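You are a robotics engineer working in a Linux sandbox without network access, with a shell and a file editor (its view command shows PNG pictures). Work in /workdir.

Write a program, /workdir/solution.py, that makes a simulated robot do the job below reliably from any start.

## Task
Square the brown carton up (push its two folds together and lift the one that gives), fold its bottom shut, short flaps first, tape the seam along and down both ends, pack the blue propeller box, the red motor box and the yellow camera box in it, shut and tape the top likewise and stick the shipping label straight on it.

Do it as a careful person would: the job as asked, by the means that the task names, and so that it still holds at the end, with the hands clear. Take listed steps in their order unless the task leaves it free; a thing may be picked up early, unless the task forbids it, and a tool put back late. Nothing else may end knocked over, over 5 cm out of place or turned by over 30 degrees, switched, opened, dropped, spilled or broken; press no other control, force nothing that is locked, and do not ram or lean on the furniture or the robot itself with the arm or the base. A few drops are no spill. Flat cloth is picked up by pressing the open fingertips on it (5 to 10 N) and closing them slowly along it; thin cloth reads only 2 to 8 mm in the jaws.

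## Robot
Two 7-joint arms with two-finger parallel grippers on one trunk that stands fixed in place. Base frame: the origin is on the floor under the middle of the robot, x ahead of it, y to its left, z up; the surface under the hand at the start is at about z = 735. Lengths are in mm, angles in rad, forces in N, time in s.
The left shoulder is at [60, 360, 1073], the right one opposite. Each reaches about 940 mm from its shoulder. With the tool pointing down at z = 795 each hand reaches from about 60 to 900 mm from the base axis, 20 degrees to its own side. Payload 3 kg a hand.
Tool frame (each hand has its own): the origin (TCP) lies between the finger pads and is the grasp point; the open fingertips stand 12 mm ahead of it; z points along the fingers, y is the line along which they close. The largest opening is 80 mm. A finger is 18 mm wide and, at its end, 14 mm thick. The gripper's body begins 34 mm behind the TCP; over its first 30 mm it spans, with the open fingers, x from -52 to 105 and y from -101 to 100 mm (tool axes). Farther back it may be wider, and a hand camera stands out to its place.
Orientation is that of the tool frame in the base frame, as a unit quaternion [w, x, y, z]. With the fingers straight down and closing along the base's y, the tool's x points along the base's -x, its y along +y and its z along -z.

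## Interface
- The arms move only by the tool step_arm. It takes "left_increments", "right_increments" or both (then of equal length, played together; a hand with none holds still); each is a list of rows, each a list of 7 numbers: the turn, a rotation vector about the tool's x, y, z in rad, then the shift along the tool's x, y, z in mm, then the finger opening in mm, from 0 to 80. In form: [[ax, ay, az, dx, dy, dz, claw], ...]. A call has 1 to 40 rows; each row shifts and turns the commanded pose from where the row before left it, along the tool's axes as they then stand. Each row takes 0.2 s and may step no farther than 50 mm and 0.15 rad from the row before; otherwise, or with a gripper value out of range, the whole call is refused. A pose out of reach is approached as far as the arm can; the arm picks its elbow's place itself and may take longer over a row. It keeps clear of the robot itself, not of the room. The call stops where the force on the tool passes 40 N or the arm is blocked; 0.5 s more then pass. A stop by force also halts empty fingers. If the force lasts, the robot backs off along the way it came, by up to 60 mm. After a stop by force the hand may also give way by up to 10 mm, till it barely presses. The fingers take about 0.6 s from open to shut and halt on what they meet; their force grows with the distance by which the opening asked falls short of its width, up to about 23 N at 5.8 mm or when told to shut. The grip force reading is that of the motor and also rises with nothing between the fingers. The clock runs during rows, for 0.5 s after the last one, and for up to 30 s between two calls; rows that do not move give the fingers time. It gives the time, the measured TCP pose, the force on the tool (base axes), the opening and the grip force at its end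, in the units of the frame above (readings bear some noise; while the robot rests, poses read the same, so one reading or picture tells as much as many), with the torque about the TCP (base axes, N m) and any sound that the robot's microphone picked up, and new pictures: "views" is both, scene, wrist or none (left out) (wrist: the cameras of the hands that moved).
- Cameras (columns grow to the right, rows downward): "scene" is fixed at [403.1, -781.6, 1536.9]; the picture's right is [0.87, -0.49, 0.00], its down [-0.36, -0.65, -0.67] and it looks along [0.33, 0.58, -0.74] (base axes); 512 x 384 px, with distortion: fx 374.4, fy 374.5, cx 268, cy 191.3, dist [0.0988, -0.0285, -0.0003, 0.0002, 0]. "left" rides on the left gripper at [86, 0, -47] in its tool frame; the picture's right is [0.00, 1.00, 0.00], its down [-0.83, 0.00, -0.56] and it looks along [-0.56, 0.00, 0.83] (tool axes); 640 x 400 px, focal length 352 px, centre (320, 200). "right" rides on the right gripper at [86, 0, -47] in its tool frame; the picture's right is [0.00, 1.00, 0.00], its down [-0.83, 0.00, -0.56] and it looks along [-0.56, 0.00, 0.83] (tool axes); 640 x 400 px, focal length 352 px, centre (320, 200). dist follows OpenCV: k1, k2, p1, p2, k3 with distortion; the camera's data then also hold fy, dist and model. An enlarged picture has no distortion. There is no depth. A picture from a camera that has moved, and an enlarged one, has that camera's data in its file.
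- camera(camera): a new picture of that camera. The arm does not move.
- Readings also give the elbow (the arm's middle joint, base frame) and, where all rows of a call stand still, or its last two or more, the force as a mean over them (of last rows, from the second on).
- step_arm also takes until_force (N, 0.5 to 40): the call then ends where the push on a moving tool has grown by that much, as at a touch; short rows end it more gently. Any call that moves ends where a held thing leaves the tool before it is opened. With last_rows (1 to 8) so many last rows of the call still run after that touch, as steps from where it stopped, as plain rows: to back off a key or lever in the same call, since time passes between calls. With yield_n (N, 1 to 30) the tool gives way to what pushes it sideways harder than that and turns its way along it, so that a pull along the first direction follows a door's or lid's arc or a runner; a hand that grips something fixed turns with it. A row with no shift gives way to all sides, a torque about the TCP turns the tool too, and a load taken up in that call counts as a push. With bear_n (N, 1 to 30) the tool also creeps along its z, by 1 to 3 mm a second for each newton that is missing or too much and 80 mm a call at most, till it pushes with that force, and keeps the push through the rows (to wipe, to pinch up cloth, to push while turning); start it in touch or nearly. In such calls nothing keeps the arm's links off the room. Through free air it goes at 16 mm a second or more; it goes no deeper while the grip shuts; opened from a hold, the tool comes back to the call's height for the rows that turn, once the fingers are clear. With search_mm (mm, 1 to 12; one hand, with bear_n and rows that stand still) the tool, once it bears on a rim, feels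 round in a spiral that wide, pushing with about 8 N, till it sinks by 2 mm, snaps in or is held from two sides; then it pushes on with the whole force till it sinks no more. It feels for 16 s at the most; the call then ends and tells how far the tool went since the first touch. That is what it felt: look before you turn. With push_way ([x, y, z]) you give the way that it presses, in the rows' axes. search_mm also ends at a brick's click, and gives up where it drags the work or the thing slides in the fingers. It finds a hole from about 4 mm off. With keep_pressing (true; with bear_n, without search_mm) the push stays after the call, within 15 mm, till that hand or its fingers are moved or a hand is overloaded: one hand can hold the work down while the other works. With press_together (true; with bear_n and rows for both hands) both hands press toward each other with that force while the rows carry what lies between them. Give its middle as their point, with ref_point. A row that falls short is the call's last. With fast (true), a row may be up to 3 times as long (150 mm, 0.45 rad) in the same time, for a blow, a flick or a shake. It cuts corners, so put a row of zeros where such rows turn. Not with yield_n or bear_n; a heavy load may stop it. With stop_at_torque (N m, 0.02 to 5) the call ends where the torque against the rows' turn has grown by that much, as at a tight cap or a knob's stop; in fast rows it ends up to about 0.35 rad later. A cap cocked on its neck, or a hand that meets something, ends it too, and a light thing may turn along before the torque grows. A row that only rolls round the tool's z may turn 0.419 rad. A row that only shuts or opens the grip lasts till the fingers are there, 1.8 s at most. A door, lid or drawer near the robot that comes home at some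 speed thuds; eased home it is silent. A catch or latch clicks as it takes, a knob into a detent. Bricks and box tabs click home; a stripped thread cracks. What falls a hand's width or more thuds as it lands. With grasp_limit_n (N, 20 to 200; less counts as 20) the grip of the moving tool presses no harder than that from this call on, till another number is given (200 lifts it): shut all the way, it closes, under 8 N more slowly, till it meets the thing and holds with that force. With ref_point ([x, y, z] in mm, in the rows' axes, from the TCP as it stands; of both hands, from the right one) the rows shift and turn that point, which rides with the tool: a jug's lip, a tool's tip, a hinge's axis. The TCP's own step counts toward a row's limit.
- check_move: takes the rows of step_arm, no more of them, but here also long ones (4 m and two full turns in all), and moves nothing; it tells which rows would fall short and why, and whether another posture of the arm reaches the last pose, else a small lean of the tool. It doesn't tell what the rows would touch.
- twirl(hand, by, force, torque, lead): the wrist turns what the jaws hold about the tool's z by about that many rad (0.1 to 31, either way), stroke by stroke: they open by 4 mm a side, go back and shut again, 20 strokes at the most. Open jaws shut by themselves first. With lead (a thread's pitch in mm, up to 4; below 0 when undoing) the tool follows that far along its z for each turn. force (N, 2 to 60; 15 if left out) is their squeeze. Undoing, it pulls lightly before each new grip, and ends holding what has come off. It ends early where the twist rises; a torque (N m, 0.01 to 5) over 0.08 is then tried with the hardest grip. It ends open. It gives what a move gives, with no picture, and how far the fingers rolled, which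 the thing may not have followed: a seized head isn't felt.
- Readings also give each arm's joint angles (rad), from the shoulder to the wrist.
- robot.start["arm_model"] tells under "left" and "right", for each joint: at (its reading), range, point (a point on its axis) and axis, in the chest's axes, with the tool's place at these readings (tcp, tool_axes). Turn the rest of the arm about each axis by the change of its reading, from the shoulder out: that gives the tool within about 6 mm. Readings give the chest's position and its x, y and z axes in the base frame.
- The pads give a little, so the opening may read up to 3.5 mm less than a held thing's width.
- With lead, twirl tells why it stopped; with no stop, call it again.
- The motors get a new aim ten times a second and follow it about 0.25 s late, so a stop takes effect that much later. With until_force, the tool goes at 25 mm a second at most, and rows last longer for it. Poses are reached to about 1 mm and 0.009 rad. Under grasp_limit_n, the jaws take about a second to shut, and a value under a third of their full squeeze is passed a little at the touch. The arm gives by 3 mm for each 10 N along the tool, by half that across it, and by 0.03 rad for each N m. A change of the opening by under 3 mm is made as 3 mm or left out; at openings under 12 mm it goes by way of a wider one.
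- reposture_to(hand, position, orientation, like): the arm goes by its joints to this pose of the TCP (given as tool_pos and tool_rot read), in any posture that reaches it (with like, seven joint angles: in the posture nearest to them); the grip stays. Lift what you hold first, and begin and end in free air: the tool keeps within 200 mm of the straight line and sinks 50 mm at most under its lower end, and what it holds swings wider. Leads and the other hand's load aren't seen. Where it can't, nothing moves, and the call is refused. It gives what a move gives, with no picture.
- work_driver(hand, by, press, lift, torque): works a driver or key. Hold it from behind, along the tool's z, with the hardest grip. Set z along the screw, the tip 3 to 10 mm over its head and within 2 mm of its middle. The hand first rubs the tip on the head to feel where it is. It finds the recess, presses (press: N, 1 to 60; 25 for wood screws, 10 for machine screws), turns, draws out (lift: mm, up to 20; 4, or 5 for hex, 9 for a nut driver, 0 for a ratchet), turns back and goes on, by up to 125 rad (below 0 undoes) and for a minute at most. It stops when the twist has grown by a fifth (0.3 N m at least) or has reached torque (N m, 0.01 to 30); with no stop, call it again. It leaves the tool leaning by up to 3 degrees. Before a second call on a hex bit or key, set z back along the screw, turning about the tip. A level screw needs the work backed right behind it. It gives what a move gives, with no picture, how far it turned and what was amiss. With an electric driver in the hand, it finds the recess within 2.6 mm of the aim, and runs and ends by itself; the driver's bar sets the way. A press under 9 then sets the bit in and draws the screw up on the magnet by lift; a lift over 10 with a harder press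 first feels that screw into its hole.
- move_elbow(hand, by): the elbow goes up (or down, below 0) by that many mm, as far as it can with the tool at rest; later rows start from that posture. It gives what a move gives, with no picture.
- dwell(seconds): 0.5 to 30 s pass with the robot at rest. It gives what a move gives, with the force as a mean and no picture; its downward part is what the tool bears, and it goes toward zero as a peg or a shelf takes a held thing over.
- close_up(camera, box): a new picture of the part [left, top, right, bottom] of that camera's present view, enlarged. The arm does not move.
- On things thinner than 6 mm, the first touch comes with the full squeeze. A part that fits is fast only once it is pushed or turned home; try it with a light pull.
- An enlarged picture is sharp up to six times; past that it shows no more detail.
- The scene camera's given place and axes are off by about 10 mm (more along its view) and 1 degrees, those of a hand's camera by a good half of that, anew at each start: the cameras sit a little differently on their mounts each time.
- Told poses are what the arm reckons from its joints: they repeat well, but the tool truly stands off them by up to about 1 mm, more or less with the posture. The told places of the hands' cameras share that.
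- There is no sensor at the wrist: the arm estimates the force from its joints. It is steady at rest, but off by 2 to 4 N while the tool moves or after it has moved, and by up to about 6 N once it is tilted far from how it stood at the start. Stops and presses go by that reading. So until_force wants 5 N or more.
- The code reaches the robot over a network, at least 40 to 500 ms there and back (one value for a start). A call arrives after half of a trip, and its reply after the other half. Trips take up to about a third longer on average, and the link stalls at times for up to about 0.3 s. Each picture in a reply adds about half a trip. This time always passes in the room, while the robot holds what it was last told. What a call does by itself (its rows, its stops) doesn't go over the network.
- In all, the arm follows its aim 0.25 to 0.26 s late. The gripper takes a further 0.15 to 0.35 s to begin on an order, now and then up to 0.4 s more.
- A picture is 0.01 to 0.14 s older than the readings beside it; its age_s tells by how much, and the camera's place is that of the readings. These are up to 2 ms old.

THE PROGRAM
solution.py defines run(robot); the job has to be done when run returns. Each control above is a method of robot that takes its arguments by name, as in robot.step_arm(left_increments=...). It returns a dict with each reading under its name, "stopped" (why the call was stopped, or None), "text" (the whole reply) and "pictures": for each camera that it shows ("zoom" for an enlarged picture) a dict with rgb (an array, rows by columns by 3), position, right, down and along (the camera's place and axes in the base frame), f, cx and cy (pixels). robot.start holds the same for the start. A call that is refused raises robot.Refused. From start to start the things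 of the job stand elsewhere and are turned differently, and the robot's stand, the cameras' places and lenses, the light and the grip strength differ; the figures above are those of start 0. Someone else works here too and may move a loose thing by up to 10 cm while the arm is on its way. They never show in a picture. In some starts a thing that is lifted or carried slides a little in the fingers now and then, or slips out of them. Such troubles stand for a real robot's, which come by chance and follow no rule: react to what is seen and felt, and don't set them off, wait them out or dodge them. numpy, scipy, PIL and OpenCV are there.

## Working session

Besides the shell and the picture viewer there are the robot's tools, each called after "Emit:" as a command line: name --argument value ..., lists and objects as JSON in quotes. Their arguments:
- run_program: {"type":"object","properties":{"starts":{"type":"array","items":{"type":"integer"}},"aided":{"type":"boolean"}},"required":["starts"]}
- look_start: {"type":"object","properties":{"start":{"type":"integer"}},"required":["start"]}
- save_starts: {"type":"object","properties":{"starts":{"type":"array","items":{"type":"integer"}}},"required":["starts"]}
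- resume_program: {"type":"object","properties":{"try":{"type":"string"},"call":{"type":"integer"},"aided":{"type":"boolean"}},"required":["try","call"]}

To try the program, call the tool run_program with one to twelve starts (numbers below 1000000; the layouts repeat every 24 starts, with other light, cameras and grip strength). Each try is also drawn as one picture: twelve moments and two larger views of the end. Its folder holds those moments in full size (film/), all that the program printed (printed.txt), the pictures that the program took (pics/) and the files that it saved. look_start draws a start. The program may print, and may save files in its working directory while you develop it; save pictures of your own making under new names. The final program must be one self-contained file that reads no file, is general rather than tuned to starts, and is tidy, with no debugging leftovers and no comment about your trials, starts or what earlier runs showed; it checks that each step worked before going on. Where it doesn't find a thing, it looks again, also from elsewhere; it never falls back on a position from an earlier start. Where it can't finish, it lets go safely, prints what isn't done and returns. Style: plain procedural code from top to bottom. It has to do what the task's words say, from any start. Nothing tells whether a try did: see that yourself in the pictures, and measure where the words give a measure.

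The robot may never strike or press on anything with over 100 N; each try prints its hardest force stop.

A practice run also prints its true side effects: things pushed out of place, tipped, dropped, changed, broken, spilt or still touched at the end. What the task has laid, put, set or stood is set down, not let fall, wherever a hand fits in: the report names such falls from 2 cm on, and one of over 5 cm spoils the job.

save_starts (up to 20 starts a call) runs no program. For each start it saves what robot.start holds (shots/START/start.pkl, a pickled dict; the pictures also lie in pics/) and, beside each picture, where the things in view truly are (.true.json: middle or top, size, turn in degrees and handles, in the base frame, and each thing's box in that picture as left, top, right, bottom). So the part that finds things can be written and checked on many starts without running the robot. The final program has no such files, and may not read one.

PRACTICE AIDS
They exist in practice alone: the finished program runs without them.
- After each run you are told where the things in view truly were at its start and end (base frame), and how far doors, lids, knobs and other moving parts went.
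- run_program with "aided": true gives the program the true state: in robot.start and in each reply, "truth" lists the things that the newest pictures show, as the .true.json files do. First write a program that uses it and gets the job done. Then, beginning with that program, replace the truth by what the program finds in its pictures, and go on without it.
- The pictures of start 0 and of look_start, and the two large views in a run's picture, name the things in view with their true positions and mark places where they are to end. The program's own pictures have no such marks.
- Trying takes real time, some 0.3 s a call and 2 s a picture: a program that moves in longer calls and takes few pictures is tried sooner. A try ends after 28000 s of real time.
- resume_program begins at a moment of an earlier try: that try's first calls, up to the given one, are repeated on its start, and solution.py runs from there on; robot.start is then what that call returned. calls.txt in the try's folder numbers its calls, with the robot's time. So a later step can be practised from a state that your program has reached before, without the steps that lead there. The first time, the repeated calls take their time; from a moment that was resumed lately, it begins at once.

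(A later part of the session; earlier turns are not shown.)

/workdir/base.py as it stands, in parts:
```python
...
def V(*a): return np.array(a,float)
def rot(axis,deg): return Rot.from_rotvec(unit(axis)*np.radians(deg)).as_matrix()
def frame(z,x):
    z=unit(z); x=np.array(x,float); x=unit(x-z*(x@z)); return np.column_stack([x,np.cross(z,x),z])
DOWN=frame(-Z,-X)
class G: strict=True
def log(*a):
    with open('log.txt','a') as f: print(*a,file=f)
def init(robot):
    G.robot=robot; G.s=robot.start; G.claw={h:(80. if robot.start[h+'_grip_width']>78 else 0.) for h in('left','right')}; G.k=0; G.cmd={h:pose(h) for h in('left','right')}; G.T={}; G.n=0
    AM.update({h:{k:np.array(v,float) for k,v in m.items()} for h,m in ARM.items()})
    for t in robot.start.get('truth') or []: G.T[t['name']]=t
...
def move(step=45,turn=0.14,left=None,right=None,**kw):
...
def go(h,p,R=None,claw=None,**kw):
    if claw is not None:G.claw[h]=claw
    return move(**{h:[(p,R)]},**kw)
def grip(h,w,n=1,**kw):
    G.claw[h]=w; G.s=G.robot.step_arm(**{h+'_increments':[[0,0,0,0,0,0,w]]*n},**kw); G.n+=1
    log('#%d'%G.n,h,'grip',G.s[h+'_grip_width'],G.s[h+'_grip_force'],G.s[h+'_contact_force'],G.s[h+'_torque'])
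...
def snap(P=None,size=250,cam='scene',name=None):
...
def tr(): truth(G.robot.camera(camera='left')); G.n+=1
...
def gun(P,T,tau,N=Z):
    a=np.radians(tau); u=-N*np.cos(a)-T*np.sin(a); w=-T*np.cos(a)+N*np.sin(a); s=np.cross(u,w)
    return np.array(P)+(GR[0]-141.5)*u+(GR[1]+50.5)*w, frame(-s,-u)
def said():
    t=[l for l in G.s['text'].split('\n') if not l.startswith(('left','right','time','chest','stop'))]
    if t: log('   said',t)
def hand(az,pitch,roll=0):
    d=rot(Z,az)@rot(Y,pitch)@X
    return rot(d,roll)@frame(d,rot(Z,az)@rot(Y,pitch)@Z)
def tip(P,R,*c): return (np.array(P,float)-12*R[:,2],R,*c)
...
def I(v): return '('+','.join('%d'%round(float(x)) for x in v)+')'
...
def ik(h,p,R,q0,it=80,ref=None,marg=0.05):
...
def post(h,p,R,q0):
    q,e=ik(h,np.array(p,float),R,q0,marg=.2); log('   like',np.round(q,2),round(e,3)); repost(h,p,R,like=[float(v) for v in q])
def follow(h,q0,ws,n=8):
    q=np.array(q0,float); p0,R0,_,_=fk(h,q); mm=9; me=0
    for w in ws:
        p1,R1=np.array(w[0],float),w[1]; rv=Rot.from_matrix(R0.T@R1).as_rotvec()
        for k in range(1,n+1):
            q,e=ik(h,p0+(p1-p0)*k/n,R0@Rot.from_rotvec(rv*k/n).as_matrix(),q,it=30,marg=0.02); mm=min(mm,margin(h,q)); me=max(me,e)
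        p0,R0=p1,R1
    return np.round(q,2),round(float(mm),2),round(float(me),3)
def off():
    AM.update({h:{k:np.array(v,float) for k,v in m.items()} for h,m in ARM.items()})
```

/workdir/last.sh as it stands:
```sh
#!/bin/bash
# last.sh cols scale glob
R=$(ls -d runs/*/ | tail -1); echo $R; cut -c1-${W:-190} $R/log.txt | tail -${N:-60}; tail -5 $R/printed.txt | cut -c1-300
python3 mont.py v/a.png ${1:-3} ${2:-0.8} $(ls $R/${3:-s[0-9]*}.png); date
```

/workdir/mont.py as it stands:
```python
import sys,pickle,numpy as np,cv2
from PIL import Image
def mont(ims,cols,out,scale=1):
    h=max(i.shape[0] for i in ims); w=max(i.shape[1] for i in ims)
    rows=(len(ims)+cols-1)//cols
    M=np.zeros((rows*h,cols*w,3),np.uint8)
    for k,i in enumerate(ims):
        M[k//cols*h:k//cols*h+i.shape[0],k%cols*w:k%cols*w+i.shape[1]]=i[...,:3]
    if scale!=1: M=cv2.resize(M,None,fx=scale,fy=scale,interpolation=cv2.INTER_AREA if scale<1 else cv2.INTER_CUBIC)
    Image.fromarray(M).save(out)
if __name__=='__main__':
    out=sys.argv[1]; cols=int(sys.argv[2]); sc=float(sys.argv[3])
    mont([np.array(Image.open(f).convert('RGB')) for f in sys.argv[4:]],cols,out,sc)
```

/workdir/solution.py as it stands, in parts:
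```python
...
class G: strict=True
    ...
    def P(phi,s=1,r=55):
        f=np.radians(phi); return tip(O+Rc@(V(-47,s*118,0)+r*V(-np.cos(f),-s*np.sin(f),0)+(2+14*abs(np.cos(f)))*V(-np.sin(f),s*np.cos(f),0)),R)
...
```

Emit:
resume_program --try "runs/022_start8" --call 108 --aided true

```text
start 8: the program ran to its end; ended at 119 s after 24 calls; force stops 1, the hardest at 40 N; side effects: order carton back is still touched; order carton left bottom is still touched; order carton right bottom is still touched; picture: runs/023_start8/film.png
truly, at the start (base frame, mm): brown carton middle [705.0, -70.0, 737.0], turned -90.0 degrees; blue propeller box middle [747.0, 333.0, 750.0], turned 92.0 degrees; brown carton inside top [660.0, -70.0, 823.0], turned -90.0 degrees; red motor box middle [651.0, 280.0, 752.0], turned -178.0 degrees; yellow camera box middle [554.0, 326.0, 752.0], turned -17.0 degrees; shipping label middle [805.0, 185.0, 810.0], turned -90.0 degrees; brown carton back bottom flap middle [611.0, -240.0, 747.0], turned to 0.0 degrees (shut 90.0, open 0.0); brown carton back wall middle [705.0, -240.0, 747.0], turned to 178.0 degrees (shut 90.0, open 0.0); brown carton front bottom flap middle [611.0, -70.0, 737.0], turned to 0.0 degrees (shut 90.0, open 0.0); brown carton left bottom flap middle [615.0, -35.0, 744.0], turned to 0.0 degrees (shut 90.0, open 0.0); brown carton left wall middle [705.0, -35.0, 744.0], turned to 2.0 degrees (shut 90.0, open 0.0); brown carton back top flap middle [799.0, -240.0, 747.0], turned to 0.0 degrees (shut 90.0, open 0.0); brown carton front top flap middle [799.0, -70.0, 737.0], turned to 0.0 degrees (shut 90.0, open 0.0); brown carton left top flap middle [795.0, -35.0, 744.0], turned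 to 0.0 degrees (shut 90.0, open 0.0); red tape gun middle [719.0, -488.0, 764.0], turned 5.0 degrees
truly, at the end (base frame, mm): brown carton middle [622.0, -67.0, 737.0], turned -90.0 degrees; blue propeller box middle [747.0, 333.0, 750.0], turned 92.0 degrees; brown carton inside top [578.0, -67.0, 824.0], turned -90.0 degrees; red motor box middle [651.0, 280.0, 752.0], turned -178.0 degrees; yellow camera box middle [554.0, 326.0, 752.0], turned -17.0 degrees; shipping label middle [805.0, 185.0, 810.0], turned -90.0 degrees; brown carton back wall middle [623.0, -75.0, 911.0], turned to 92.5 degrees (shut 90.0, open 0.0); brown carton back top flap middle [717.0, -74.0, 910.0], turned to 0.0 degrees (shut 90.0, open 0.0); brown carton right bottom flap middle [607.0, -163.0, 825.0], turned to 136.3 degrees (shut 90.0, open 0.0); brown carton left bottom flap middle [597.0, 13.0, 822.0], turned to 119.6 degrees (shut 90.0, open 0.0); brown carton back bottom flap middle [529.0, -75.0, 912.0], turned to -1.1 degrees (shut 90.0, open 0.0); brown carton front top flap middle [716.0, -67.0, 737.0], turned to 1.3 degrees (shut 90.0, open 0.0); brown carton front bottom flap middle [528.0, -68.0, 738.0], turned to 0.1 degrees (shut 90.0, open 0.0); brown carton left wall middle [622.0, 51.0, 824.0], turned to 87.5 degrees (shut 90.0, open 0.0); brown carton right top flap middle [713.0, -193.0, 823.0], turned to -0.0 degrees (shut 90.0, open 0.0); brown carton left top flap middle [712.0, 51.0, 823.0], turned to 0.0 degrees (shut 90.0, open 0.0)
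truly, parts that move: brown carton back bottom flap turns from 90 (shut) to 0 (open) degrees: 0 at the start, -9.1 to 0 on the way, -1.1 at the end; brown carton back wall turns from 90 (shut) to 0 (open) degrees: 178 at the start, 89.1 to 178 on the way, 92.5 at the end; brown carton front bottom flap turns from 90 (shut) to 0 (open) degrees: 0 at the start, -2.3 to 0.2 on the way, 0.1 at the end; brown carton left bottom flap turns from 90 (shut) to 0 (open) degrees: 0 at the start, 0 to 156.6 on the way, 119.6 at the end; brown carton left wall turns from 90 (shut) to 0 (open) degrees: 2 at the start, 2 to 90.9 on the way, 87.5 at the end; brown carton back top flap turns from 90 (shut) to 0 (open) degrees: 0 at the start, 0 to 0 on the way, 0 at the end; brown carton front top flap turns from 90 (shut) to 0 (open) degrees: 0 at the start, 0 to 1.3 on the way, 1.3 at the end; brown carton left top flap turns from 90 (shut) to 0 (open) degrees: 0 at the start, 0 to 0 on the way, 0 at the end
```

```bash
cd /workdir; ./last.sh 3 0.8
```

```text
runs/023_start8/
#1 l (529,-229,792) e (0,-1,-1) F (0,-1,-3) g0 
    T (632,-78,737,-88,0) lW=91
[1.026, 1.134, 0.136, 1.412, -2.014, 1.414, -0.592]
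#3 l (606,-150,792) e (-4,-2,-1) F (-4,-1,-1) g0 
    T (633,-73,737,-88,0) lW=89 rbF=132
#5 l (496,-153,792) e (-1,-1,-1) F (1,-3,-1) g0 
    T (633,-73,737,-88,0) lbF=63 lW=89 rbF=66
#7 l (490,-83,792) e (0,0,-1) F (3,-3,0) g80 
    T (633,-73,737,-88,0) lbF=63 lW=89 rbF=66
#9 l (580,-80,792) e (-1,-1,-1) F (-5,-4,-2) g80 
    T (633,-73,737,-88,0) lbF=95 lW=89 rbF=96
#11 l (620,-78,792) e (-2,-1,-1) F (-6,-3,-1) g80 
    T (633,-73,737,-88,0) lbF=122 lW=89 rbF=127
#13 l (640,-78,792) e (-1,0,-1) F (-4,-2,-1) g80 
    T (633,-73,737,-88,0) lbF=125 lW=89 rbF=134
#15 l (660,-77,792) e (-5,-2,-2) F (-11,-2,-3) g80 
    T (634,-72,737,-88,0) lW=88 rbF=149
#17 l (675,-76,792) e (-3,-2,-2) F (-6,-2,-2) g80 
    T  bbF=-3 lW=88 rbF=162
#19 l (690,-76,792) e (-2,-1,-2) F (-5,-2,-1) g80 
    T  bbF=-9 lW=88 rbF=166
   snap s01
    T (635,-72,737,-88,0) bbF=-9 lbF=157 lW=88 rbF=166
#23 l (470,-84,792) e (154,7,0) F (1,0,-2) g80 stopped in row 8 (right hand):  passed its limit 
   snap s02
    T (622,-67,737,-90,0) lbF=120 lW=88 rbF=136
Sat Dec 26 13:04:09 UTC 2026
```

View /workdir/v/a.png

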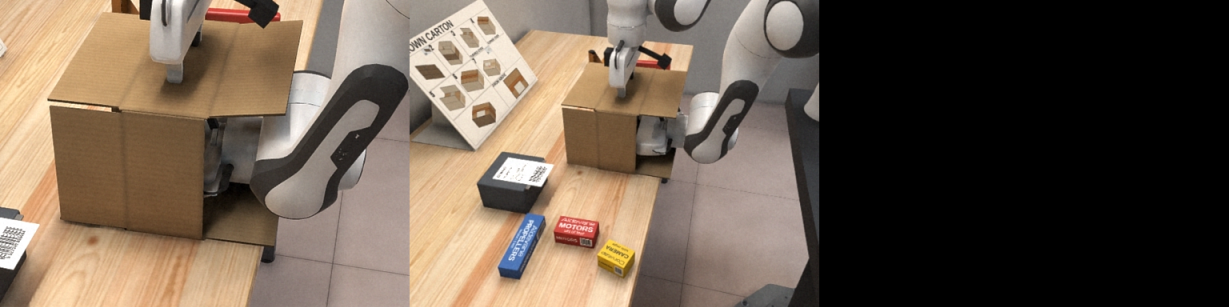

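```bash
cd /workdir; tail -8 runs/023*/calls.txt; cat base.py > solution.py; cat >> solution.py <<'EOF'
def run(robot):
    init(robot); G.claw={'left':0,'right':80}; G.cmd['right']=(V(629,-77,915),DOWN)
    Rc=rot(Z,2); O=V(632,-78,792); R=Rc@hand(0,0)
    grip('left',0,3)
    move(left=[tip(O+Rc@V(-20,0,0),R)],step=8); tr()
    move(left=[tip(O+Rc@V(-170,0,0),R)],step=15); tr()
    go('right',V(629,-80,935),step=4); go('right',V(560,-330,1000)); tr()
    snap([600,-80,800],200)
    c=G.T['brown carton back bottom flap']; log(c); Rc=rot(Z,G.T['brown carton']['yaw']+90)
    Rp=Rc@hand(0,0,-90); P=V(*c['centre'])+Rc@V(-15,0,0)
    go('left',V(440,P[1],P[2]),Rp,claw=50); log(G.s['left_joint angles'])
    go('left',P,step=15); grip('left',0,2); tr()
    # carton middle relative to the pinch
    M=P+Rc@V(15+94,0,-87)
    ws=[]
    for a in range(0,91,15):
        f=np.radians(a); m=V(M[0]+(615-M[0])*a/90,M[1],735+137*np.sin(f)+87*np.cos(f)+25)
        Q=Rc@rot(Y,a)@Rc.T; ws.append((m+Q@(P-M),Q@Rp))
    move(left=ws[:1],step=10); tr(); snap([600,-80,850],250)
    move(left=ws[1:4],step=25); snap([600,-80,850],250)
    move(left=ws[4:],step=25); snap([600,-80,850],250); log(G.s['left_joint angles'])
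    p,R=G.cmd['left']; go('left',p-V(0,0,24),step=5); tr(); grip('left',30,3); go('left',p+V(-10,0,40)); snap([600,-80,850],250)
EOF
```

```text
125 115.4 s step_arm
126 115.4 s camera
127 116.4 s step_arm
128 116.5 s camera
129 116.6 s camera
130 116.7 s close_up
131 119.0 s step_arm
132 119.1 s camera
```

Emit:
resume_program --try "runs/023_start8" --call 128 --aided true

```text
start 8: the program ran to its end; ended at 147 s after 30 calls; force stops 0; side effects: none; picture: runs/024_start8/film.png
truly, at the start (base frame, mm): brown carton middle [705.0, -70.0, 737.0], turned -90.0 degrees; blue propeller box middle [747.0, 333.0, 750.0], turned 92.0 degrees; brown carton inside top [660.0, -70.0, 823.0], turned -90.0 degrees; red motor box middle [651.0, 280.0, 752.0], turned -178.0 degrees; yellow camera box middle [554.0, 326.0, 752.0], turned -17.0 degrees; shipping label middle [805.0, 185.0, 810.0], turned -90.0 degrees; brown carton back bottom flap middle [611.0, -240.0, 747.0], turned to 0.0 degrees (shut 90.0, open 0.0); brown carton back wall middle [705.0, -240.0, 747.0], turned to 178.0 degrees (shut 90.0, open 0.0); brown carton front bottom flap middle [611.0, -70.0, 737.0], turned to 0.0 degrees (shut 90.0, open 0.0); brown carton left bottom flap middle [615.0, -35.0, 744.0], turned to 0.0 degrees (shut 90.0, open 0.0); brown carton left wall middle [705.0, -35.0, 744.0], turned to 2.0 degrees (shut 90.0, open 0.0); brown carton back top flap middle [799.0, -240.0, 747.0], turned to 0.0 degrees (shut 90.0, open 0.0); brown carton front top flap middle [799.0, -70.0, 737.0], turned to 0.0 degrees (shut 90.0, open 0.0); brown carton left top flap middle [795.0, -35.0, 744.0], turned to 0.0 degrees (shut 90.0, open 0.0); red tape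 gun middle [719.0, -488.0, 764.0], turned 5.0 degrees
truly, at the end (base frame, mm): brown carton middle [533.0, -72.0, 871.0], turned -88.0 degrees; blue propeller box middle [747.0, 333.0, 750.0], turned 92.0 degrees; brown carton inside top [620.0, -70.0, 916.0], turned -88.0 degrees; red motor box middle [651.0, 280.0, 752.0], turned -178.0 degrees; yellow camera box middle [554.0, 326.0, 752.0], turned -17.0 degrees; shipping label middle [805.0, 185.0, 810.0], turned -90.0 degrees; brown carton back bottom flap middle [708.0, -74.0, 965.0], turned to -1.2 degrees (shut 90.0, open 0.0); brown carton right bottom flap middle [624.0, -152.0, 915.0], turned to 94.4 degrees (shut 90.0, open 0.0); brown carton left bottom flap middle [616.0, 5.0, 919.0], turned to 88.6 degrees (shut 90.0, open 0.0); brown carton back wall middle [707.0, -74.0, 871.0], turned to 92.3 degrees (shut 90.0, open 0.0); brown carton front bottom flap middle [534.0, -72.0, 965.0], turned to 0.5 degrees (shut 90.0, open 0.0); brown carton right wall middle [624.0, -195.0, 871.0], turned to 87.7 degrees (shut 90.0, open 0.0); brown carton left wall middle [617.0, 49.0, 871.0], turned to 87.7 degrees (shut 90.0, open 0.0); brown carton right top flap middle [624.0, -195.0, 782.0], turned to -0.0 degrees (shut 90.0, open 0.0); brown carton back top flap middle [707.0, -74.0, 778.0], turned to 0.1 degrees (shut 90.0, open 0.0); brown carton left top flap middle [617.0, 49.0, 782.0], turned to 0.0 degrees (shut 90.0, open 0.0)
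truly, parts that move: brown carton back bottom flap turns from 90 (shut) to 0 (open) degrees: 0 at the start, -9.4 to 1.5 on the way, -1.2 at the end; brown carton back wall turns from 90 (shut) to 0 (open) degrees: 178 at the start, 89.4 to 178 on the way, 92.3 at the end; brown carton front bottom flap turns from 90 (shut) to 0 (open) degrees: 0 at the start, 0 to 0.5 on the way, 0.5 at the end; brown carton left bottom flap turns from 90 (shut) to 0 (open) degrees: 0 at the start, 0 to 156.6 on the way, 88.6 at the end; brown carton left wall turns from 90 (shut) to 0 (open) degrees: 2 at the start, 2 to 90.6 on the way, 87.7 at the end; brown carton back top flap turns from 90 (shut) to 0 (open) degrees: 0 at the start, 0 to 0.1 on the way, 0.1 at the end; brown carton front top flap turns from 90 (shut) to 0 (open) degrees: 0 at the start, 0 to 1.1 on the way, 1 at the end; brown carton left top flap turns from 90 (shut) to 0 (open) degrees: 0 at the start, 0 to 0 on the way, 0 at the end
```

```bash
cd /workdir; ./last.sh 3 0.8
```

```text
runs/024_start8/
#1 left grip 0.0 34.3 [-4.4, -2.1, -1.1] [0.25, 0.06, 0.17]
#2 l (600,-79,792) e (1,0,2) F (3,-1,-4) g0 
    T (634,-72,737,-88,0) lbF=89 lW=88 rbF=94
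#4 l (450,-84,792) e (1,1,0) F (1,-3,-2) g0 
    T (634,-72,737,-88,0) lbF=89 lW=88 rbF=94
#6 r (629,-80,935) e (1,0,-1) F (-1,1,-2) g80 
#7 r (560,-330,1000) e (1,1,-1) F (-1,0,0) g80 
    T (633,-72,737,-88,0) lbF=89 lW=88 rbF=94
   snap s01
    T (633,-72,737,-88,0) lbF=89 lW=88 rbF=94
{'name': 'brown carton back bottom flap', 'centre': [540.0, -82.0, 911.0], 'handles': [[506.0, -122.0, 912.0]], 'moves': 'turns', 'axis': [0.03, -1.0, 0.0], 'pivot': [583.0, -80.0, 910.0], '
#11 l (440,-83,911) e (2,2,0) F (-1,-1,-4) g50 
[0.89, 0.511, 0.291, 2.251, -1.99, 1.546, 1.155]
#12 l (525,-83,911) e (2,1,1) F (-1,-3,-1) g50 
#13 left grip 3.2 44.6 [-1.0, -3.1, -0.5] [0.21, 0.31, 0.13]
    T (631,-72,737,-88,1) lbF=89 lW=88 rbF=94
#15 l (525,-83,934) e (2,1,0) F (1,-1,-4) g3 
    T (628,-72,759,-88,2) lbF=89 lW=88 rbF=94
   snap s02
    T (628,-72,759,-88,2) lbF=89 lW=88 rbF=94
#19 l (609,-79,1057) e (2,1,1) F (0,-2,-3) g3 
   snap s03
    T (564,-74,860,-88,45) lbF=89 lW=88 rbF=94
#22 l (702,-76,1006) e (2,0,0) F (-1,1,-3) g3 
   snap s04
    T (535,-75,889,-88,86) bbF=-3 lbF=89 lW=88 rbF=94
[0.36, 0.908, 0.461, 0.92, -0.374, 1.37, -0.805]
#25 l (702,-76,982) e (2,1,1) F (0,-1,0) g3 
    T (532,-73,872,-88,89) lbF=89 lW=88 rbF=94
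#27 left grip 30.2 0.1 [0.3, -0.9, -0.2] [0.36, 0.07, -0.13]
#28 l (692,-76,1046) e (2,1,0) F (-1,0,0) g30 
   snap s05
    T (533,-72,871,-88,90) lbF=89 lW=88 rbF=94
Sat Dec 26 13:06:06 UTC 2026
```

View /workdir/v/a.png

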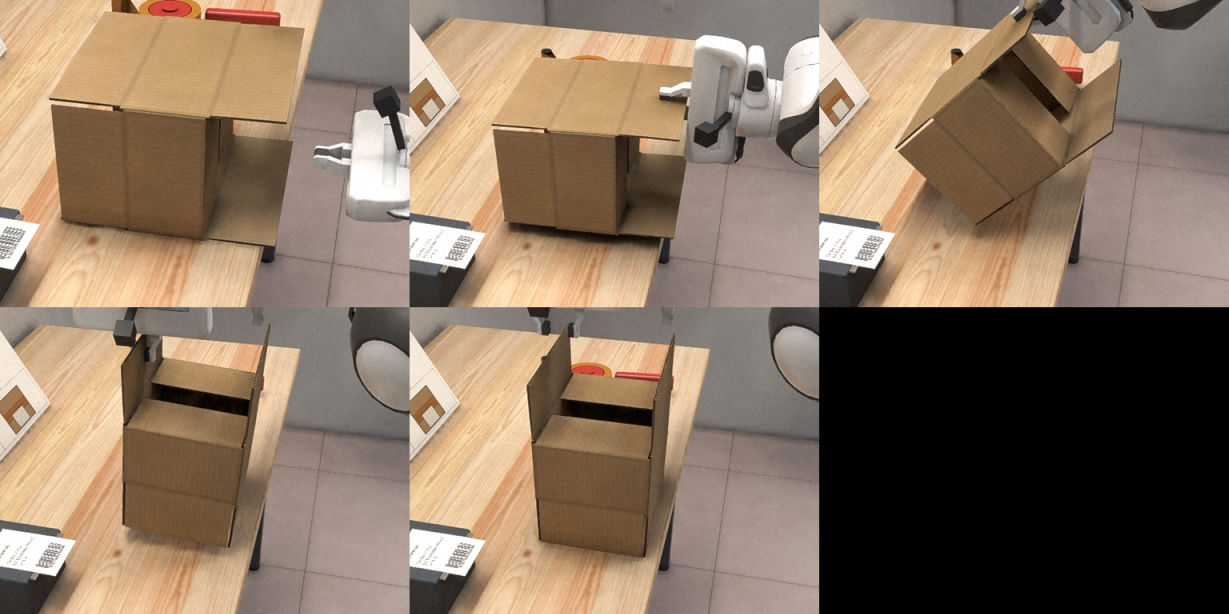

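```bash
cd /workdir
tail -12 runs/024*/calls.txt; cat base.py > solution.py; cat > /tmp/t.py <<'EOF'
exec(open('base.py').read()); off()
C=V(647,-100,924); T=rot(Z,162)@X
u=rot(Z,5)@X; R0=frame(-Z,-u); p0=V(680.6,-508.4,764)
q,e=ik('right',p0,R0,[0.096,-0.089,0.051,2.236,0.005,0.995,0.145]); print(q,e)
ws=[(p0+V(0,0,150),R0)]; q,m,e=follow('right',q,ws); print(q,m,e)
for P,tau in((C-T*60+V(0,-200,120),30),(C-T*160+V(0,-100,60),0),(C-T*160-Z*55,-10),(C-T*135+Z*12,-10),(C+Z*12,20),(C+T*135+Z*12,60),(C+T*135-Z*55,70)):
    w=gun(P,T,tau); q,m,e=follow('right',q,[w]); print(I(w[0]),tau,q,m,e)
EOF
python3 /tmp/t.py
```

```text
147 139.3 s step_arm
148 139.4 s camera
149 139.5 s close_up
150 141.6 s step_arm
151 141.6 s camera
152 141.7 s close_up
153 143.4 s step_arm
154 143.5 s camera
155 145.3 s step_arm
156 146.3 s step_arm
157 146.3 s camera
158 146.4 s close_up
[-0.16  0.74 -0.07  1.83  0.09  0.57 -0.38] 8.563489490267127e-05
[-0.14  0.45 -0.1   1.87  0.06  0.83 -0.36] 1.03 0.0
(645,-299,1218) 30 [-0.34  0.03  0.1   2.08  1.6   1.51  0.51] 0.96 0.0
(831,-260,1166) 0 [-0.22  0.62  0.15  1.37  1.58  1.34  1.14] 0.93 0.0
(861,-169,1042) -10 [-0.09  0.87  0.19  1.24  1.63  1.2   1.17] 0.85 0.0
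(837,-162,1109) -10 [-0.1   0.7   0.2   1.38  1.64  1.19  1.21] 0.87 0.0
(618,-91,1118) 20 [-0.1   0.08  0.31  2.23  1.93  1.18  0.4 ] 0.8 0.0
(385,-15,1056) 60 [ 0.1  -0.35  0.52  2.83  2.43  1.19 -0.53] 0.2 0.0
(367,-9,963) 70 [ 0.05 -0.    0.56  2.83  2.47  1.33 -1.03] 0.19 0.0
```

```bash
cd /workdir; cat base.py > solution.py; cat >> solution.py <<'EOF'
def run(robot):
    init(robot); G.claw={'left':0,'right':80}
    p,R=G.cmd['left']; M=V(619,-73,0); C=V(650,-100,0); AZ=155
    ws=[]
    for k in range(1,6):
        Q=rot(Z,(AZ-92)*k/5); ws.append((M+(C-M)*k/5+Q@(p-M),Q@R))
    move(left=ws,step=25); p,R=G.cmd['left']; go('left',p-V(0,0,25),step=5); grip('left',30,3); go('left',p+V(0,0,40)); snap([650,-100,850],250)
    a,b=G.T['brown carton'],G.T['brown carton back wall']; C=(V(*a['centre'])+V(*b['centre']))/2; C[2]=922; AZ=a['yaw']+180; log(C,AZ,G.s['left_joint angles'])
    T=rot(Z,AZ)@X; L=np.cross(T,Z)
    def P(s,phi,r=55):
        f=np.radians(phi); R=hand(AZ+s*90,42); n=s*L*np.cos(f)+Z*np.sin(f)
        c=C+s*L*86.5+r*(Z*np.cos(f)-s*L*np.sin(f))+1.75*n+s*T*25
        ext=max(n@R@V(-sx*9,0,-12) for sx in(-1,1)); ext=max(-(n@R@V(sx*9,0,12)) for sx in(-1,1))
        return (c+n*ext-(R@V(0,0,12)-n*(n@R@V(0,0,12))),R,0)
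    up=lambda w,d:(w[0]+d,*w[1:])
    post('left',*up(P(1,0),L*50+Z*60)[:2],[.5,.5,0,1.8,-.6,1.8,-1.5]); post('right',*up(P(-1,0),-L*50+Z*60)[:2],[-.2,.5,0,1.8,.6,1.5,1.5])
    move(left=[up(P(1,0),L*15)],right=[up(P(-1,0),-L*15)]); tr()
    for ph in((0,15,30),(45,60),(75,85),(92,),(98,),(105,)):
        move(left=[P(1,f) for f in ph],right=[P(-1,f) for f in ph],step=8); tr()
    snap([650,-100,850],250)
    move(left=[P(1,f) for f in (80,60,40)]+[up(P(1,40),L*60+Z*60)],right=[P(-1,f) for f in (80,60,40)]+[up(P(-1,40),-L*60+Z*60)],step=15); snap([650,-100,850],250)
EOF
```

```text
(no output)
```

Emit:
resume_program --try "runs/024_start8" --call 152 --aided true

```text
start 8: the program ran to its end; ended at 168 s after 27 calls; force stops 0; side effects: none; picture: runs/025_start8/film.png
truly, at the start (base frame, mm): brown carton middle [705.0, -70.0, 737.0], turned -90.0 degrees; blue propeller box middle [747.0, 333.0, 750.0], turned 92.0 degrees; brown carton inside top [660.0, -70.0, 823.0], turned -90.0 degrees; red motor box middle [651.0, 280.0, 752.0], turned -178.0 degrees; yellow camera box middle [554.0, 326.0, 752.0], turned -17.0 degrees; shipping label middle [805.0, 185.0, 810.0], turned -90.0 degrees; brown carton back bottom flap middle [611.0, -240.0, 747.0], turned to 0.0 degrees (shut 90.0, open 0.0); brown carton back wall middle [705.0, -240.0, 747.0], turned to 178.0 degrees (shut 90.0, open 0.0); brown carton front bottom flap middle [611.0, -70.0, 737.0], turned to 0.0 degrees (shut 90.0, open 0.0); brown carton left bottom flap middle [615.0, -35.0, 744.0], turned to 0.0 degrees (shut 90.0, open 0.0); brown carton left wall middle [705.0, -35.0, 744.0], turned to 2.0 degrees (shut 90.0, open 0.0); brown carton back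 top flap middle [799.0, -240.0, 747.0], turned to 0.0 degrees (shut 90.0, open 0.0); brown carton front top flap middle [799.0, -70.0, 737.0], turned to 0.0 degrees (shut 90.0, open 0.0); brown carton left top flap middle [795.0, -35.0, 744.0], turned to 0.0 degrees (shut 90.0, open 0.0); red tape gun middle [719.0, -488.0, 764.0], turned 5.0 degrees
truly, at the end (base frame, mm): brown carton middle [673.0, -120.0, 871.0], turned -3.0 degrees; blue propeller box middle [747.0, 333.0, 750.0], turned 92.0 degrees; brown carton inside top [678.0, -34.0, 916.0], turned -3.0 degrees; red motor box middle [651.0, 280.0, 752.0], turned -178.0 degrees; yellow camera box middle [554.0, 326.0, 752.0], turned -17.0 degrees; shipping label middle [805.0, 185.0, 810.0], turned -90.0 degrees; brown carton back bottom flap middle [688.0, 21.0, 951.0], turned to 47.5 degrees (shut 90.0, open 0.0); brown carton front bottom flap middle [673.0, -119.0, 965.0], turned to 1.4 degrees (shut 90.0, open 0.0); brown carton left bottom flap middle [603.0, -31.0, 915.0], turned to 93.8 degrees (shut 90.0, open 0.0); brown carton right bottom flap middle [761.0, -37.0, 915.0], turned to 94.4 degrees (shut 90.0, open 0.0); brown carton back wall middle [690.0, 53.0, 871.0], turned to 92.3 degrees (shut 90.0, open 0.0); brown carton left wall middle [560.0, -26.0, 871.0], turned to 87.7 degrees (shut 90.0, open 0.0); brown carton right wall middle [803.0, -41.0, 871.0], turned to 87.7 degrees (shut 90.0, open 0.0); brown carton back top flap middle [690.0, 49.0, 778.0], turned to 4.5 degrees (shut 90.0, open 0.0); brown carton front top flap middle [673.0, -121.0, 778.0], turned to -0.4 degrees (shut 90.0, open 0.0); brown carton left top flap middle [561.0, -27.0, 781.0], turned to 1.1 degrees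 (shut 90.0, open 0.0)
truly, parts that move: brown carton back bottom flap turns from 90 (shut) to 0 (open) degrees: 0 at the start, -9.4 to 90.4 on the way, 47.5 at the end; brown carton back wall turns from 90 (shut) to 0 (open) degrees: 178 at the start, 91.3 to 178 on the way, 92.3 at the end; brown carton front bottom flap turns from 90 (shut) to 0 (open) degrees: 0 at the start, 0 to 2.5 on the way, 1.4 at the end; brown carton left bottom flap turns from 90 (shut) to 0 (open) degrees: 0 at the start, 0 to 156.6 on the way, 93.8 at the end; brown carton left wall turns from 90 (shut) to 0 (open) degrees: 2 at the start, 2 to 88.7 on the way, 87.7 at the end; brown carton back top flap turns from 90 (shut) to 0 (open) degrees: 0 at the start, 0 to 12.2 on the way, 4.5 at the end; brown carton front top flap turns from 90 (shut) to 0 (open) degrees: 0 at the start, -0.5 to 4 on the way, -0.4 at the end; brown carton left top flap turns from 90 (shut) to 0 (open) degrees: 0 at the start, 0 to 1.2 on the way, 1.1 at the end
```

```bash
cd /workdir; ./last.sh 3 0.8
```

```text
runs/025_start8/
#1 l (691,-25,1007) e (0,0,-1) F (1,-2,-3) g3 
#2 l (691,-25,982) e (0,0,1) F (1,0,2) g3 
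#3 left grip 30.2 0.0 [1.1, 0.3, 2.1] [0.41, -0.07, 0.02]
#4 l (691,-25,1047) e (0,0,1) F (-1,-1,-1) g30 
   snap s01
    T (612,-177,871,-25,90) lbF=89 lW=88 rbF=94
[651.5 -99.5 922. ] 155.0 [0.351, 0.679, 0.307, 1.166, -0.204, 1.326, 0.204]
   like [ 0.59  0.67 -0.5   1.33  1.09  1.58  1.07] 0.0
#7 left repost [0.576, 0.668, -0.473, 1.332, 1.079, 1.58, 1.073] None
   like [-0.08 -0.03  0.13  2.31  1.17  0.8   1.23] 0.0
#8 right repost [0.054, -0.033, 0.003, 2.307, 1.162, 0.796, 1.227] None
#9 l (679,18,985) e (1,1,2) F (0,-3,3) g0 
#9 r (624,-217,985) e (0,0,-1) F (1,0,1) g0 
    T (696,-99,886,-2,96) bbF=57 btF=12 lbF=89 lW=88 rbF=94
#11 l (659,-25,979) e (1,1,2) F (-2,0,2) g0 
#11 r (644,-174,979) e (1,0,0) F (-2,-1,1) g0 
    T (678,-129,871,-2,90) bbF=60 btF=3 ftF=4 lbF=89 lW=88 rbF=94
#13 l (650,-44,961) e (1,2,1) F (2,0,4) g0 
#13 r (653,-155,961) e (0,-1,1) F (-1,-4,3) g0 
    T (672,-138,871,-2,90) bbF=74 btF=3 fbF=2 ftF=3 lbF=89 lW=89 rbF=94
#15 l (646,-51,943) e (0,1,1) F (-1,0,4) g0 
#15 r (657,-148,943) e (1,0,0) F (-1,-2,2) g0 
    T (670,-127,871,-2,90) bbF=79 btF=6 fbF=2 lbF=89 lW=88 rbF=94
#17 l (646,-53,937) e (1,1,1) F (-1,-1,4) g0 
#17 r (657,-146,937) e (1,0,0) F (-2,-1,3) g0 
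    T (670,-127,871,-2,90) bbF=82 btF=7 fbF=2 lbF=89 lW=88 rbF=94
#19 l (646,-53,931) e (1,1,3) F (0,0,8) g0 
#19 r (657,-146,931) e (0,0,0) F (-1,-1,5) g0 
    T (670,-127,871,-2,90) bbF=84 btF=7 fbF=2 lbF=90 lW=88 rbF=94
#21 l (646,-53,925) e (1,1,4) F (-1,0,12) g0 
#21 r (657,-146,925) e (0,-1,0) F (-1,-1,2) g0 
    T (670,-127,871,-2,90) bbF=90 btF=7 fbF=2 lbF=94 lW=88 rbF=94
   snap s02
    T (670,-127,871,-2,90) bbF=90 btF=7 fbF=2 lbF=94 lW=88 rbF=94
#25 l (680,21,1033) e (1,1,-1) F (-2,-3,-1) g0 
#25 r (623,-220,1033) e (0,0,-1) F (0,1,1) g0 
   snap s03
    T (673,-120,871,-3,90) bbF=48 btF=4 lbF=94 lW=88 rbF=94
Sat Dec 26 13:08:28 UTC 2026
```

View /workdir/v/a.png

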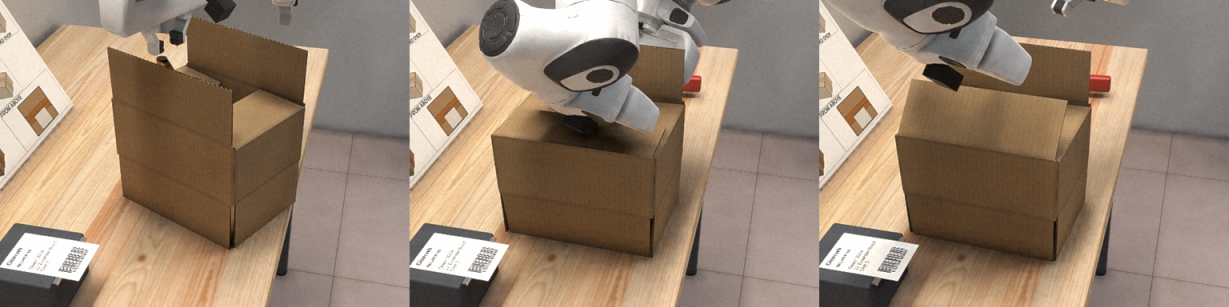

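```bash
cd /workdir; cat >> base.py <<'EOF'
def carton():
    a,b=G.T['brown carton'],G.T['brown carton back wall']; C=(V(*a['centre'])+V(*b['centre']))/2; C[2]+=51; AZ=a['yaw']+180; log('   carton',I(C),AZ)
    T=rot(Z,AZ)@X; return C,AZ,T,np.cross(T,Z)
def up(w,d): return (w[0]+d,*w[1:])
def touch(c,n,R,*claw,w=0):
    pts=[R@V(sx*9,sy*(w/2+14),12) for sx in(-1,1) for sy in(-1,1)]; lo=min(n@p for p in pts); m=np.mean([p for p in pts if n@p<lo+1],axis=0)
    return (c-m,R,*claw)
EOF
cat base.py > solution.py; cat >> solution.py <<'EOF'
def run(robot):
    init(robot); G.claw={'left':0,'right':0}
    C=V(651.5,-99.5,922); AZ=155; T=rot(Z,AZ)@X; L=np.cross(T,Z)
    def P(s,phi,r=55):
        f=np.radians(phi); n=s*L*np.cos(f)+Z*np.sin(f)
        return touch(C+s*L*86.5+r*(Z*np.cos(f)-s*L*np.sin(f))+1.75*n+s*T*25,n,hand(AZ+s*90,42),0)
    move(left=[(V(691,20,1140),),up(P(1,0),L*60+Z*150),up(P(1,0),L*40)],right=[(V(560,-330,1140),),up(P(-1,0),-L*60+Z*150),up(P(-1,0),-L*40)]); tr()
    log(G.s['left_joint angles'],G.s['right_joint angles'])
    for ph in((0,15,30),(45,60),(75,85),(92,),(98,),(105,)):
        move(left=[P(1,f) for f in ph],right=[P(-1,f) for f in ph],step=8); tr()
    snap([650,-100,850],250)
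    move(left=[P(1,f) for f in (80,60,40)]+[up(P(1,40),L*60+Z*80)],right=[P(-1,f) for f in (80,60,40)]+[up(P(-1,40),-L*60+Z*80)],step=15); snap([650,-100,850],250)
    C,AZ,T,L=carton()
    Rh=frame(-Z,T); H=C+T*85
    move(left=[(H+Z*150,Rh,70),(H+Z*80,Rh,70)],right=[(V(600,-450,950),DOWN,60)]); log(G.s['left_joint angles'])
    for f in(45,60,75,90,96):
        w=2*(86.5-72*np.sin(np.radians(f)))
        go('left',H+Z*(12+1.75+72*np.cos(np.radians(f))),claw=min(70,max(w,30)),step=5); tr()
    u=rot(Z,5)@X; R0=frame(-Z,-u); p0=V(680.6,-508.4,764)
    move(right=[(p0+Z*80,R0,50)]); go('right',p0,step=15); grip('right',0,2); go('right',p0+Z*150,step=25)
    move(right=[gun(C-T*60+V(0,-200,120),T,30),gun(C-T*165+V(0,-100,60),T,0),gun(C-T*160-Z*53,T,-10)]); log(G.s['right_joint angles']); snap([720,-130,900],250); snap(cam='right')
EOF
grep -n . runs/025*/calls.txt | sed -n '150,160p'
```

```text
150:150 141.6 s step_arm
151:151 141.6 s camera
152:152 141.7 s close_up
153:153 144.3 s step_arm
154:154 145.9 s step_arm
155:155 147.5 s step_arm
156:156 148.4 s step_arm
157:157 148.5 s camera
158:158 148.6 s close_up
159:159 152.0 s reposture_to
160:160 155.1 s reposture_to
```

Emit:
resume_program --try "runs/025_start8" --call 156 --aided true

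```text
start 8: the program ran to its end; ended at 192 s after 38 calls; force stops 0; side effects: order carton back bottom is still touched; order carton front bottom is still touched; order gun is still touched; picture: runs/026_start8/film.png
truly, at the start (base frame, mm): brown carton middle [705.0, -70.0, 737.0], turned -90.0 degrees; blue propeller box middle [747.0, 333.0, 750.0], turned 92.0 degrees; brown carton inside top [660.0, -70.0, 823.0], turned -90.0 degrees; red motor box middle [651.0, 280.0, 752.0], turned -178.0 degrees; yellow camera box middle [554.0, 326.0, 752.0], turned -17.0 degrees; shipping label middle [805.0, 185.0, 810.0], turned -90.0 degrees; brown carton back bottom flap middle [611.0, -240.0, 747.0], turned to 0.0 degrees (shut 90.0, open 0.0); brown carton back wall middle [705.0, -240.0, 747.0], turned to 178.0 degrees (shut 90.0, open 0.0); brown carton front bottom flap middle [611.0, -70.0, 737.0], turned to 0.0 degrees (shut 90.0, open 0.0); brown carton left bottom flap middle [615.0, -35.0, 744.0], turned to 0.0 degrees (shut 90.0, open 0.0); brown carton left wall middle [705.0, -35.0, 744.0], turned to 2.0 degrees (shut 90.0, open 0.0); brown carton back top flap middle [799.0, -240.0, 747.0], turned to 0.0 degrees (shut 90.0, open 0.0); brown carton front top flap middle [799.0, -70.0, 737.0], turned to 0.0 degrees (shut 90.0, open 0.0); brown carton left top flap middle [795.0, -35.0, 744.0], turned to 0.0 degrees (shut 90.0, open 0.0); red tape gun middle [719.0, -488.0, 764.0], turned 5.0 degrees
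truly, at the end (base frame, mm): brown carton middle [624.0, -182.0, 871.0], turned -17.0 degrees; blue propeller box middle [747.0, 333.0, 750.0], turned 92.0 degrees; brown carton inside top [650.0, -100.0, 916.0], turned -17.0 degrees; red motor box middle [651.0, 280.0, 752.0], turned -178.0 degrees; yellow camera box middle [554.0, 326.0, 752.0], turned -17.0 degrees; shipping label middle [805.0, 185.0, 810.0], turned -90.0 degrees; brown carton left bottom flap middle [577.0, -79.0, 917.0], turned to 90.9 degrees (shut 90.0, open 0.0); red tape gun middle [877.0, -169.0, 999.0], turned 162.0 degrees; brown carton left wall middle [537.0, -64.0, 871.0], turned to 87.7 degrees (shut 90.0, open 0.0); brown carton front bottom flap middle [637.0, -141.0, 922.0], turned to 90.3 degrees (shut 90.0, open 0.0); brown carton back bottom flap middle [669.0, -60.0, 922.0], turned to 90.4 degrees (shut 90.0, open 0.0); brown carton back wall middle [682.0, -19.0, 871.0], turned to 92.3 degrees (shut 90.0, open 0.0); brown carton left top flap middle [537.0, -64.0, 781.0], turned to 0.0 degrees (shut 90.0, open 0.0); brown carton right bottom flap middle [729.0, -122.0, 915.0], turned to 94.4 degrees (shut 90.0, open 0.0); brown carton back top flap middle [682.0, -19.0, 778.0], turned to 0.5 degrees (shut 90.0, open 0.0); brown carton right top flap middle [769.0, -137.0, 782.0], turned to -0.0 degrees (shut 90.0, open 0.0)
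truly, parts that move: brown carton back bottom flap turns from 90 (shut) to 0 (open) degrees: 0 at the start, -3 to 90.4 on the way, 90.4 at the end; brown carton back wall turns from 90 (shut) to 0 (open) degrees: 178 at the start, 92.3 to 178 on the way, 92.3 at the end; brown carton front bottom flap turns from 90 (shut) to 0 (open) degrees: 0 at the start, 0 to 90.3 on the way, 90.3 at the end; brown carton left bottom flap turns from 90 (shut) to 0 (open) degrees: 0 at the start, 0 to 90.9 on the way, 90.9 at the end; brown carton left wall turns from 90 (shut) to 0 (open) degrees: 2 at the start, 2 to 87.7 on the way, 87.7 at the end; brown carton back top flap turns from 90 (shut) to 0 (open) degrees: 0 at the start, 0 to 1 on the way, 0.5 at the end; brown carton front top flap turns from 90 (shut) to 0 (open) degrees: 0 at the start, 0 to 1.5 on the way, 1.4 at the end; brown carton left top flap turns from 90 (shut) to 0 (open) degrees: 0 at the start, 0 to 0 on the way, 0 at the end
```

```bash
cd /workdir; ./last.sh 3 0.8
```

```text
runs/026_start8/
#1 l (689,41,978) e (1,1,0) F (-2,-2,-1) g0 
#1 r (614,-240,978) e (-1,-1,1) F (1,1,0) g0 
    T (612,-177,871,-25,90) lbF=89 lW=88 rbF=94
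[0.014, 0.707, 0.356, 1.428, 0.635, 1.244, 1.166] [0.054, 0.098, 0.037, 2.307, 1.302, 0.721, 1.065]
#3 l (661,-21,972) e (3,5,2) F (2,6,1) g0 
#3 r (642,-178,972) e (-1,-4,3) F (-3,-7,5) g0 
    T (617,-179,871,-22,90) bbF=23 fbF=25 lbF=89 lW=88 rbF=94
#5 l (647,-50,966) e (4,6,0) F (2,8,2) g0 
#5 r (656,-149,966) e (-1,-5,1) F (-3,-10,3) g0 
    T (624,-184,871,-17,90) bbF=53 fbF=56 lbF=89 lW=88 rbF=94
#7 l (644,-57,943) e (3,3,3) F (3,2,6) g0 
#7 r (659,-142,943) e (-1,-3,3) F (-3,-6,7) g0 
    T (624,-184,871,-17,90) bbF=81 fbF=82 lbF=90 lW=88 rbF=94
#9 l (643,-58,937) e (1,-1,2) F (-1,0,6) g0 
#9 r (660,-141,937) e (-1,0,3) F (-1,-2,8) g0 
    T (624,-184,871,-17,90) bbF=90 fbF=88 lbF=90 lW=88 rbF=94
#11 l (644,-57,931) e (1,0,7) F (-1,0,13) g0 
#11 r (659,-142,931) e (0,0,7) F (0,0,15) g0 
    T (624,-184,871,-17,90) bbF=90 fbF=90 lbF=90 lW=88 rbF=94
#13 l (644,-56,924) e (2,-1,14) F (-2,-1,25) g0 
#13 r (659,-143,924) e (0,-1,14) F (0,1,27) g0 
    T (624,-184,871,-17,90) bbF=90 fbF=90 lbF=90 lW=88 rbF=94
   snap s01
    T (624,-184,871,-17,90) bbF=90 fbF=90 lbF=91 lW=88 rbF=94
#17 l (680,21,1053) e (0,0,0) F (-2,-4,-2) g0 
#17 r (623,-220,1053) e (-1,-1,1) F (0,2,0) g0 
   snap s02
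    T (624,-184,871,-17,90) bbF=49 fbF=49 lbF=91 lW=88 rbF=94
   carton (652,-102,922) 163.0
#20 l (571,-77,1002) e (1,0,-2) F (1,0,0) g70 
#20 r (600,-450,950) e (-1,0,1) F (1,0,0) g60 
[0.379, 0.475, 0.391, 1.63, -0.204, 1.082, 0.531]
#21 l (571,-77,987) e (0,0,-1) F (1,-2,0) g70 
    T (624,-184,871,-17,90) bbF=49 fbF=49 lbF=91 lW=88 rbF=94
#23 l (571,-77,972) e (0,1,0) F (-1,-3,3) g48 
    T (624,-183,871,-17,90) bbF=60 fbF=60 lbF=91 lW=88 rbF=94
#25 l (571,-77,954) e (0,0,2) F (1,-2,5) g34 
    T (624,-182,871,-17,90) bbF=74 fbF=73 lbF=91 lW=88 rbF=94
#27 l (571,-77,936) e (1,0,3) F (1,-1,8) g30 
    T (624,-182,871,-17,90) bbF=88 fbF=88 lbF=91 lW=88 rbF=94
#29 l (571,-77,928) e (1,0,7) F (-3,0,15) g30 
    T (624,-182,871,-17,90) bbF=90 fbF=90 lbF=91 lW=88 rbF=94
#31 r (681,-508,844) e (-2,-1,1) F (-1,0,1) g50 
#32 r (681,-508,764) e (-2,-1,2) F (-2,0,2) g50 
#33 right grip 21.8 44.0 [-2.1, 1.6, 0.2] [-0.15, -0.56, 0.31]
#34 r (681,-508,914) e (0,0,1) F (0,0,-4) g22 
#35 r (867,-168,1042) e (0,-1,2) F (0,-1,-4) g22 
[-0.101, 0.915, 0.209, 1.173, 1.59, 1.21, 1.203]
   snap s03
    T (624,-182,871,-17,90) bbF=90 fbF=90 lbF=91 lW=88 rbF=94
   snap s04
    T (624,-182,871,-17,90) bbF=90 fbF=90 lbF=91 lW=88 rbF=94
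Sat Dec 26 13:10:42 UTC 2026
```

View /workdir/v/a.png

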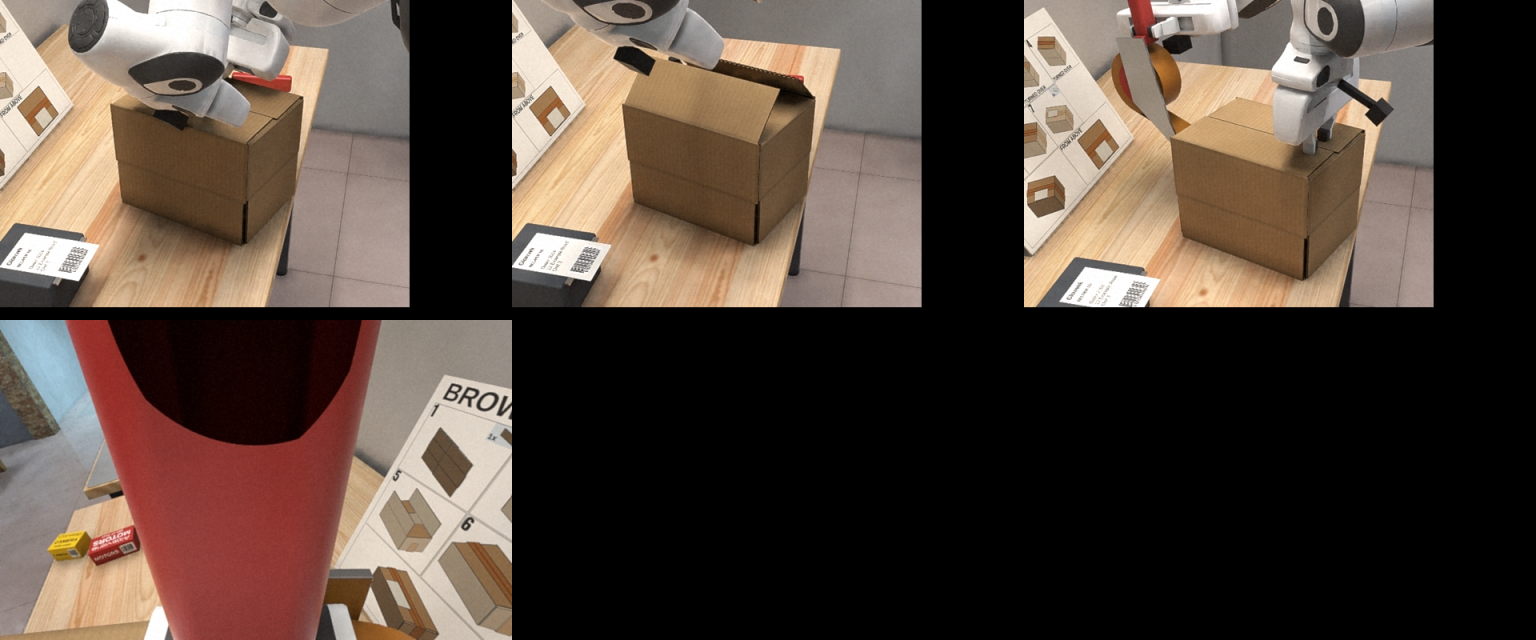

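```bash
cd /workdir
tail -2 runs/026*/calls.txt; cat base.py > solution.py; cat >> solution.py <<'EOF'
def run(robot):
    init(robot); G.claw={'left':30,'right':0}
    C=V(652,-102,923.75); AZ=163; T=rot(Z,AZ)@X; L=np.cross(T,Z)
    G.cmd['left']=(V(571,-77,928),frame(-Z,T))
    E=C-T*123.3
    def g(P,tau,**kw): move(right=[gun(P,T,tau)],step=6,**kw); log('      tq',G.s['right_torque'],'LF',G.s['left_contact_force']); said()
    for d in(14,10,6,2): g(E-T*d-Z*55,-10)
    tr()
    for z in(40,20,0): g(E-T*4-Z*z,-10)
    for a in(30,60,90): g(E+6*(-T*np.cos(np.radians(a))+Z*np.sin(np.radians(a))),-10+a/6)
    snap(cam='left')
    for d in(20,50,80): g(E+T*d+Z*6,10)
    snap(cam='left'); snap([720,-130,930],150)
EOF
```

```text
193 191.5 s close_up
194 191.8 s camera
```

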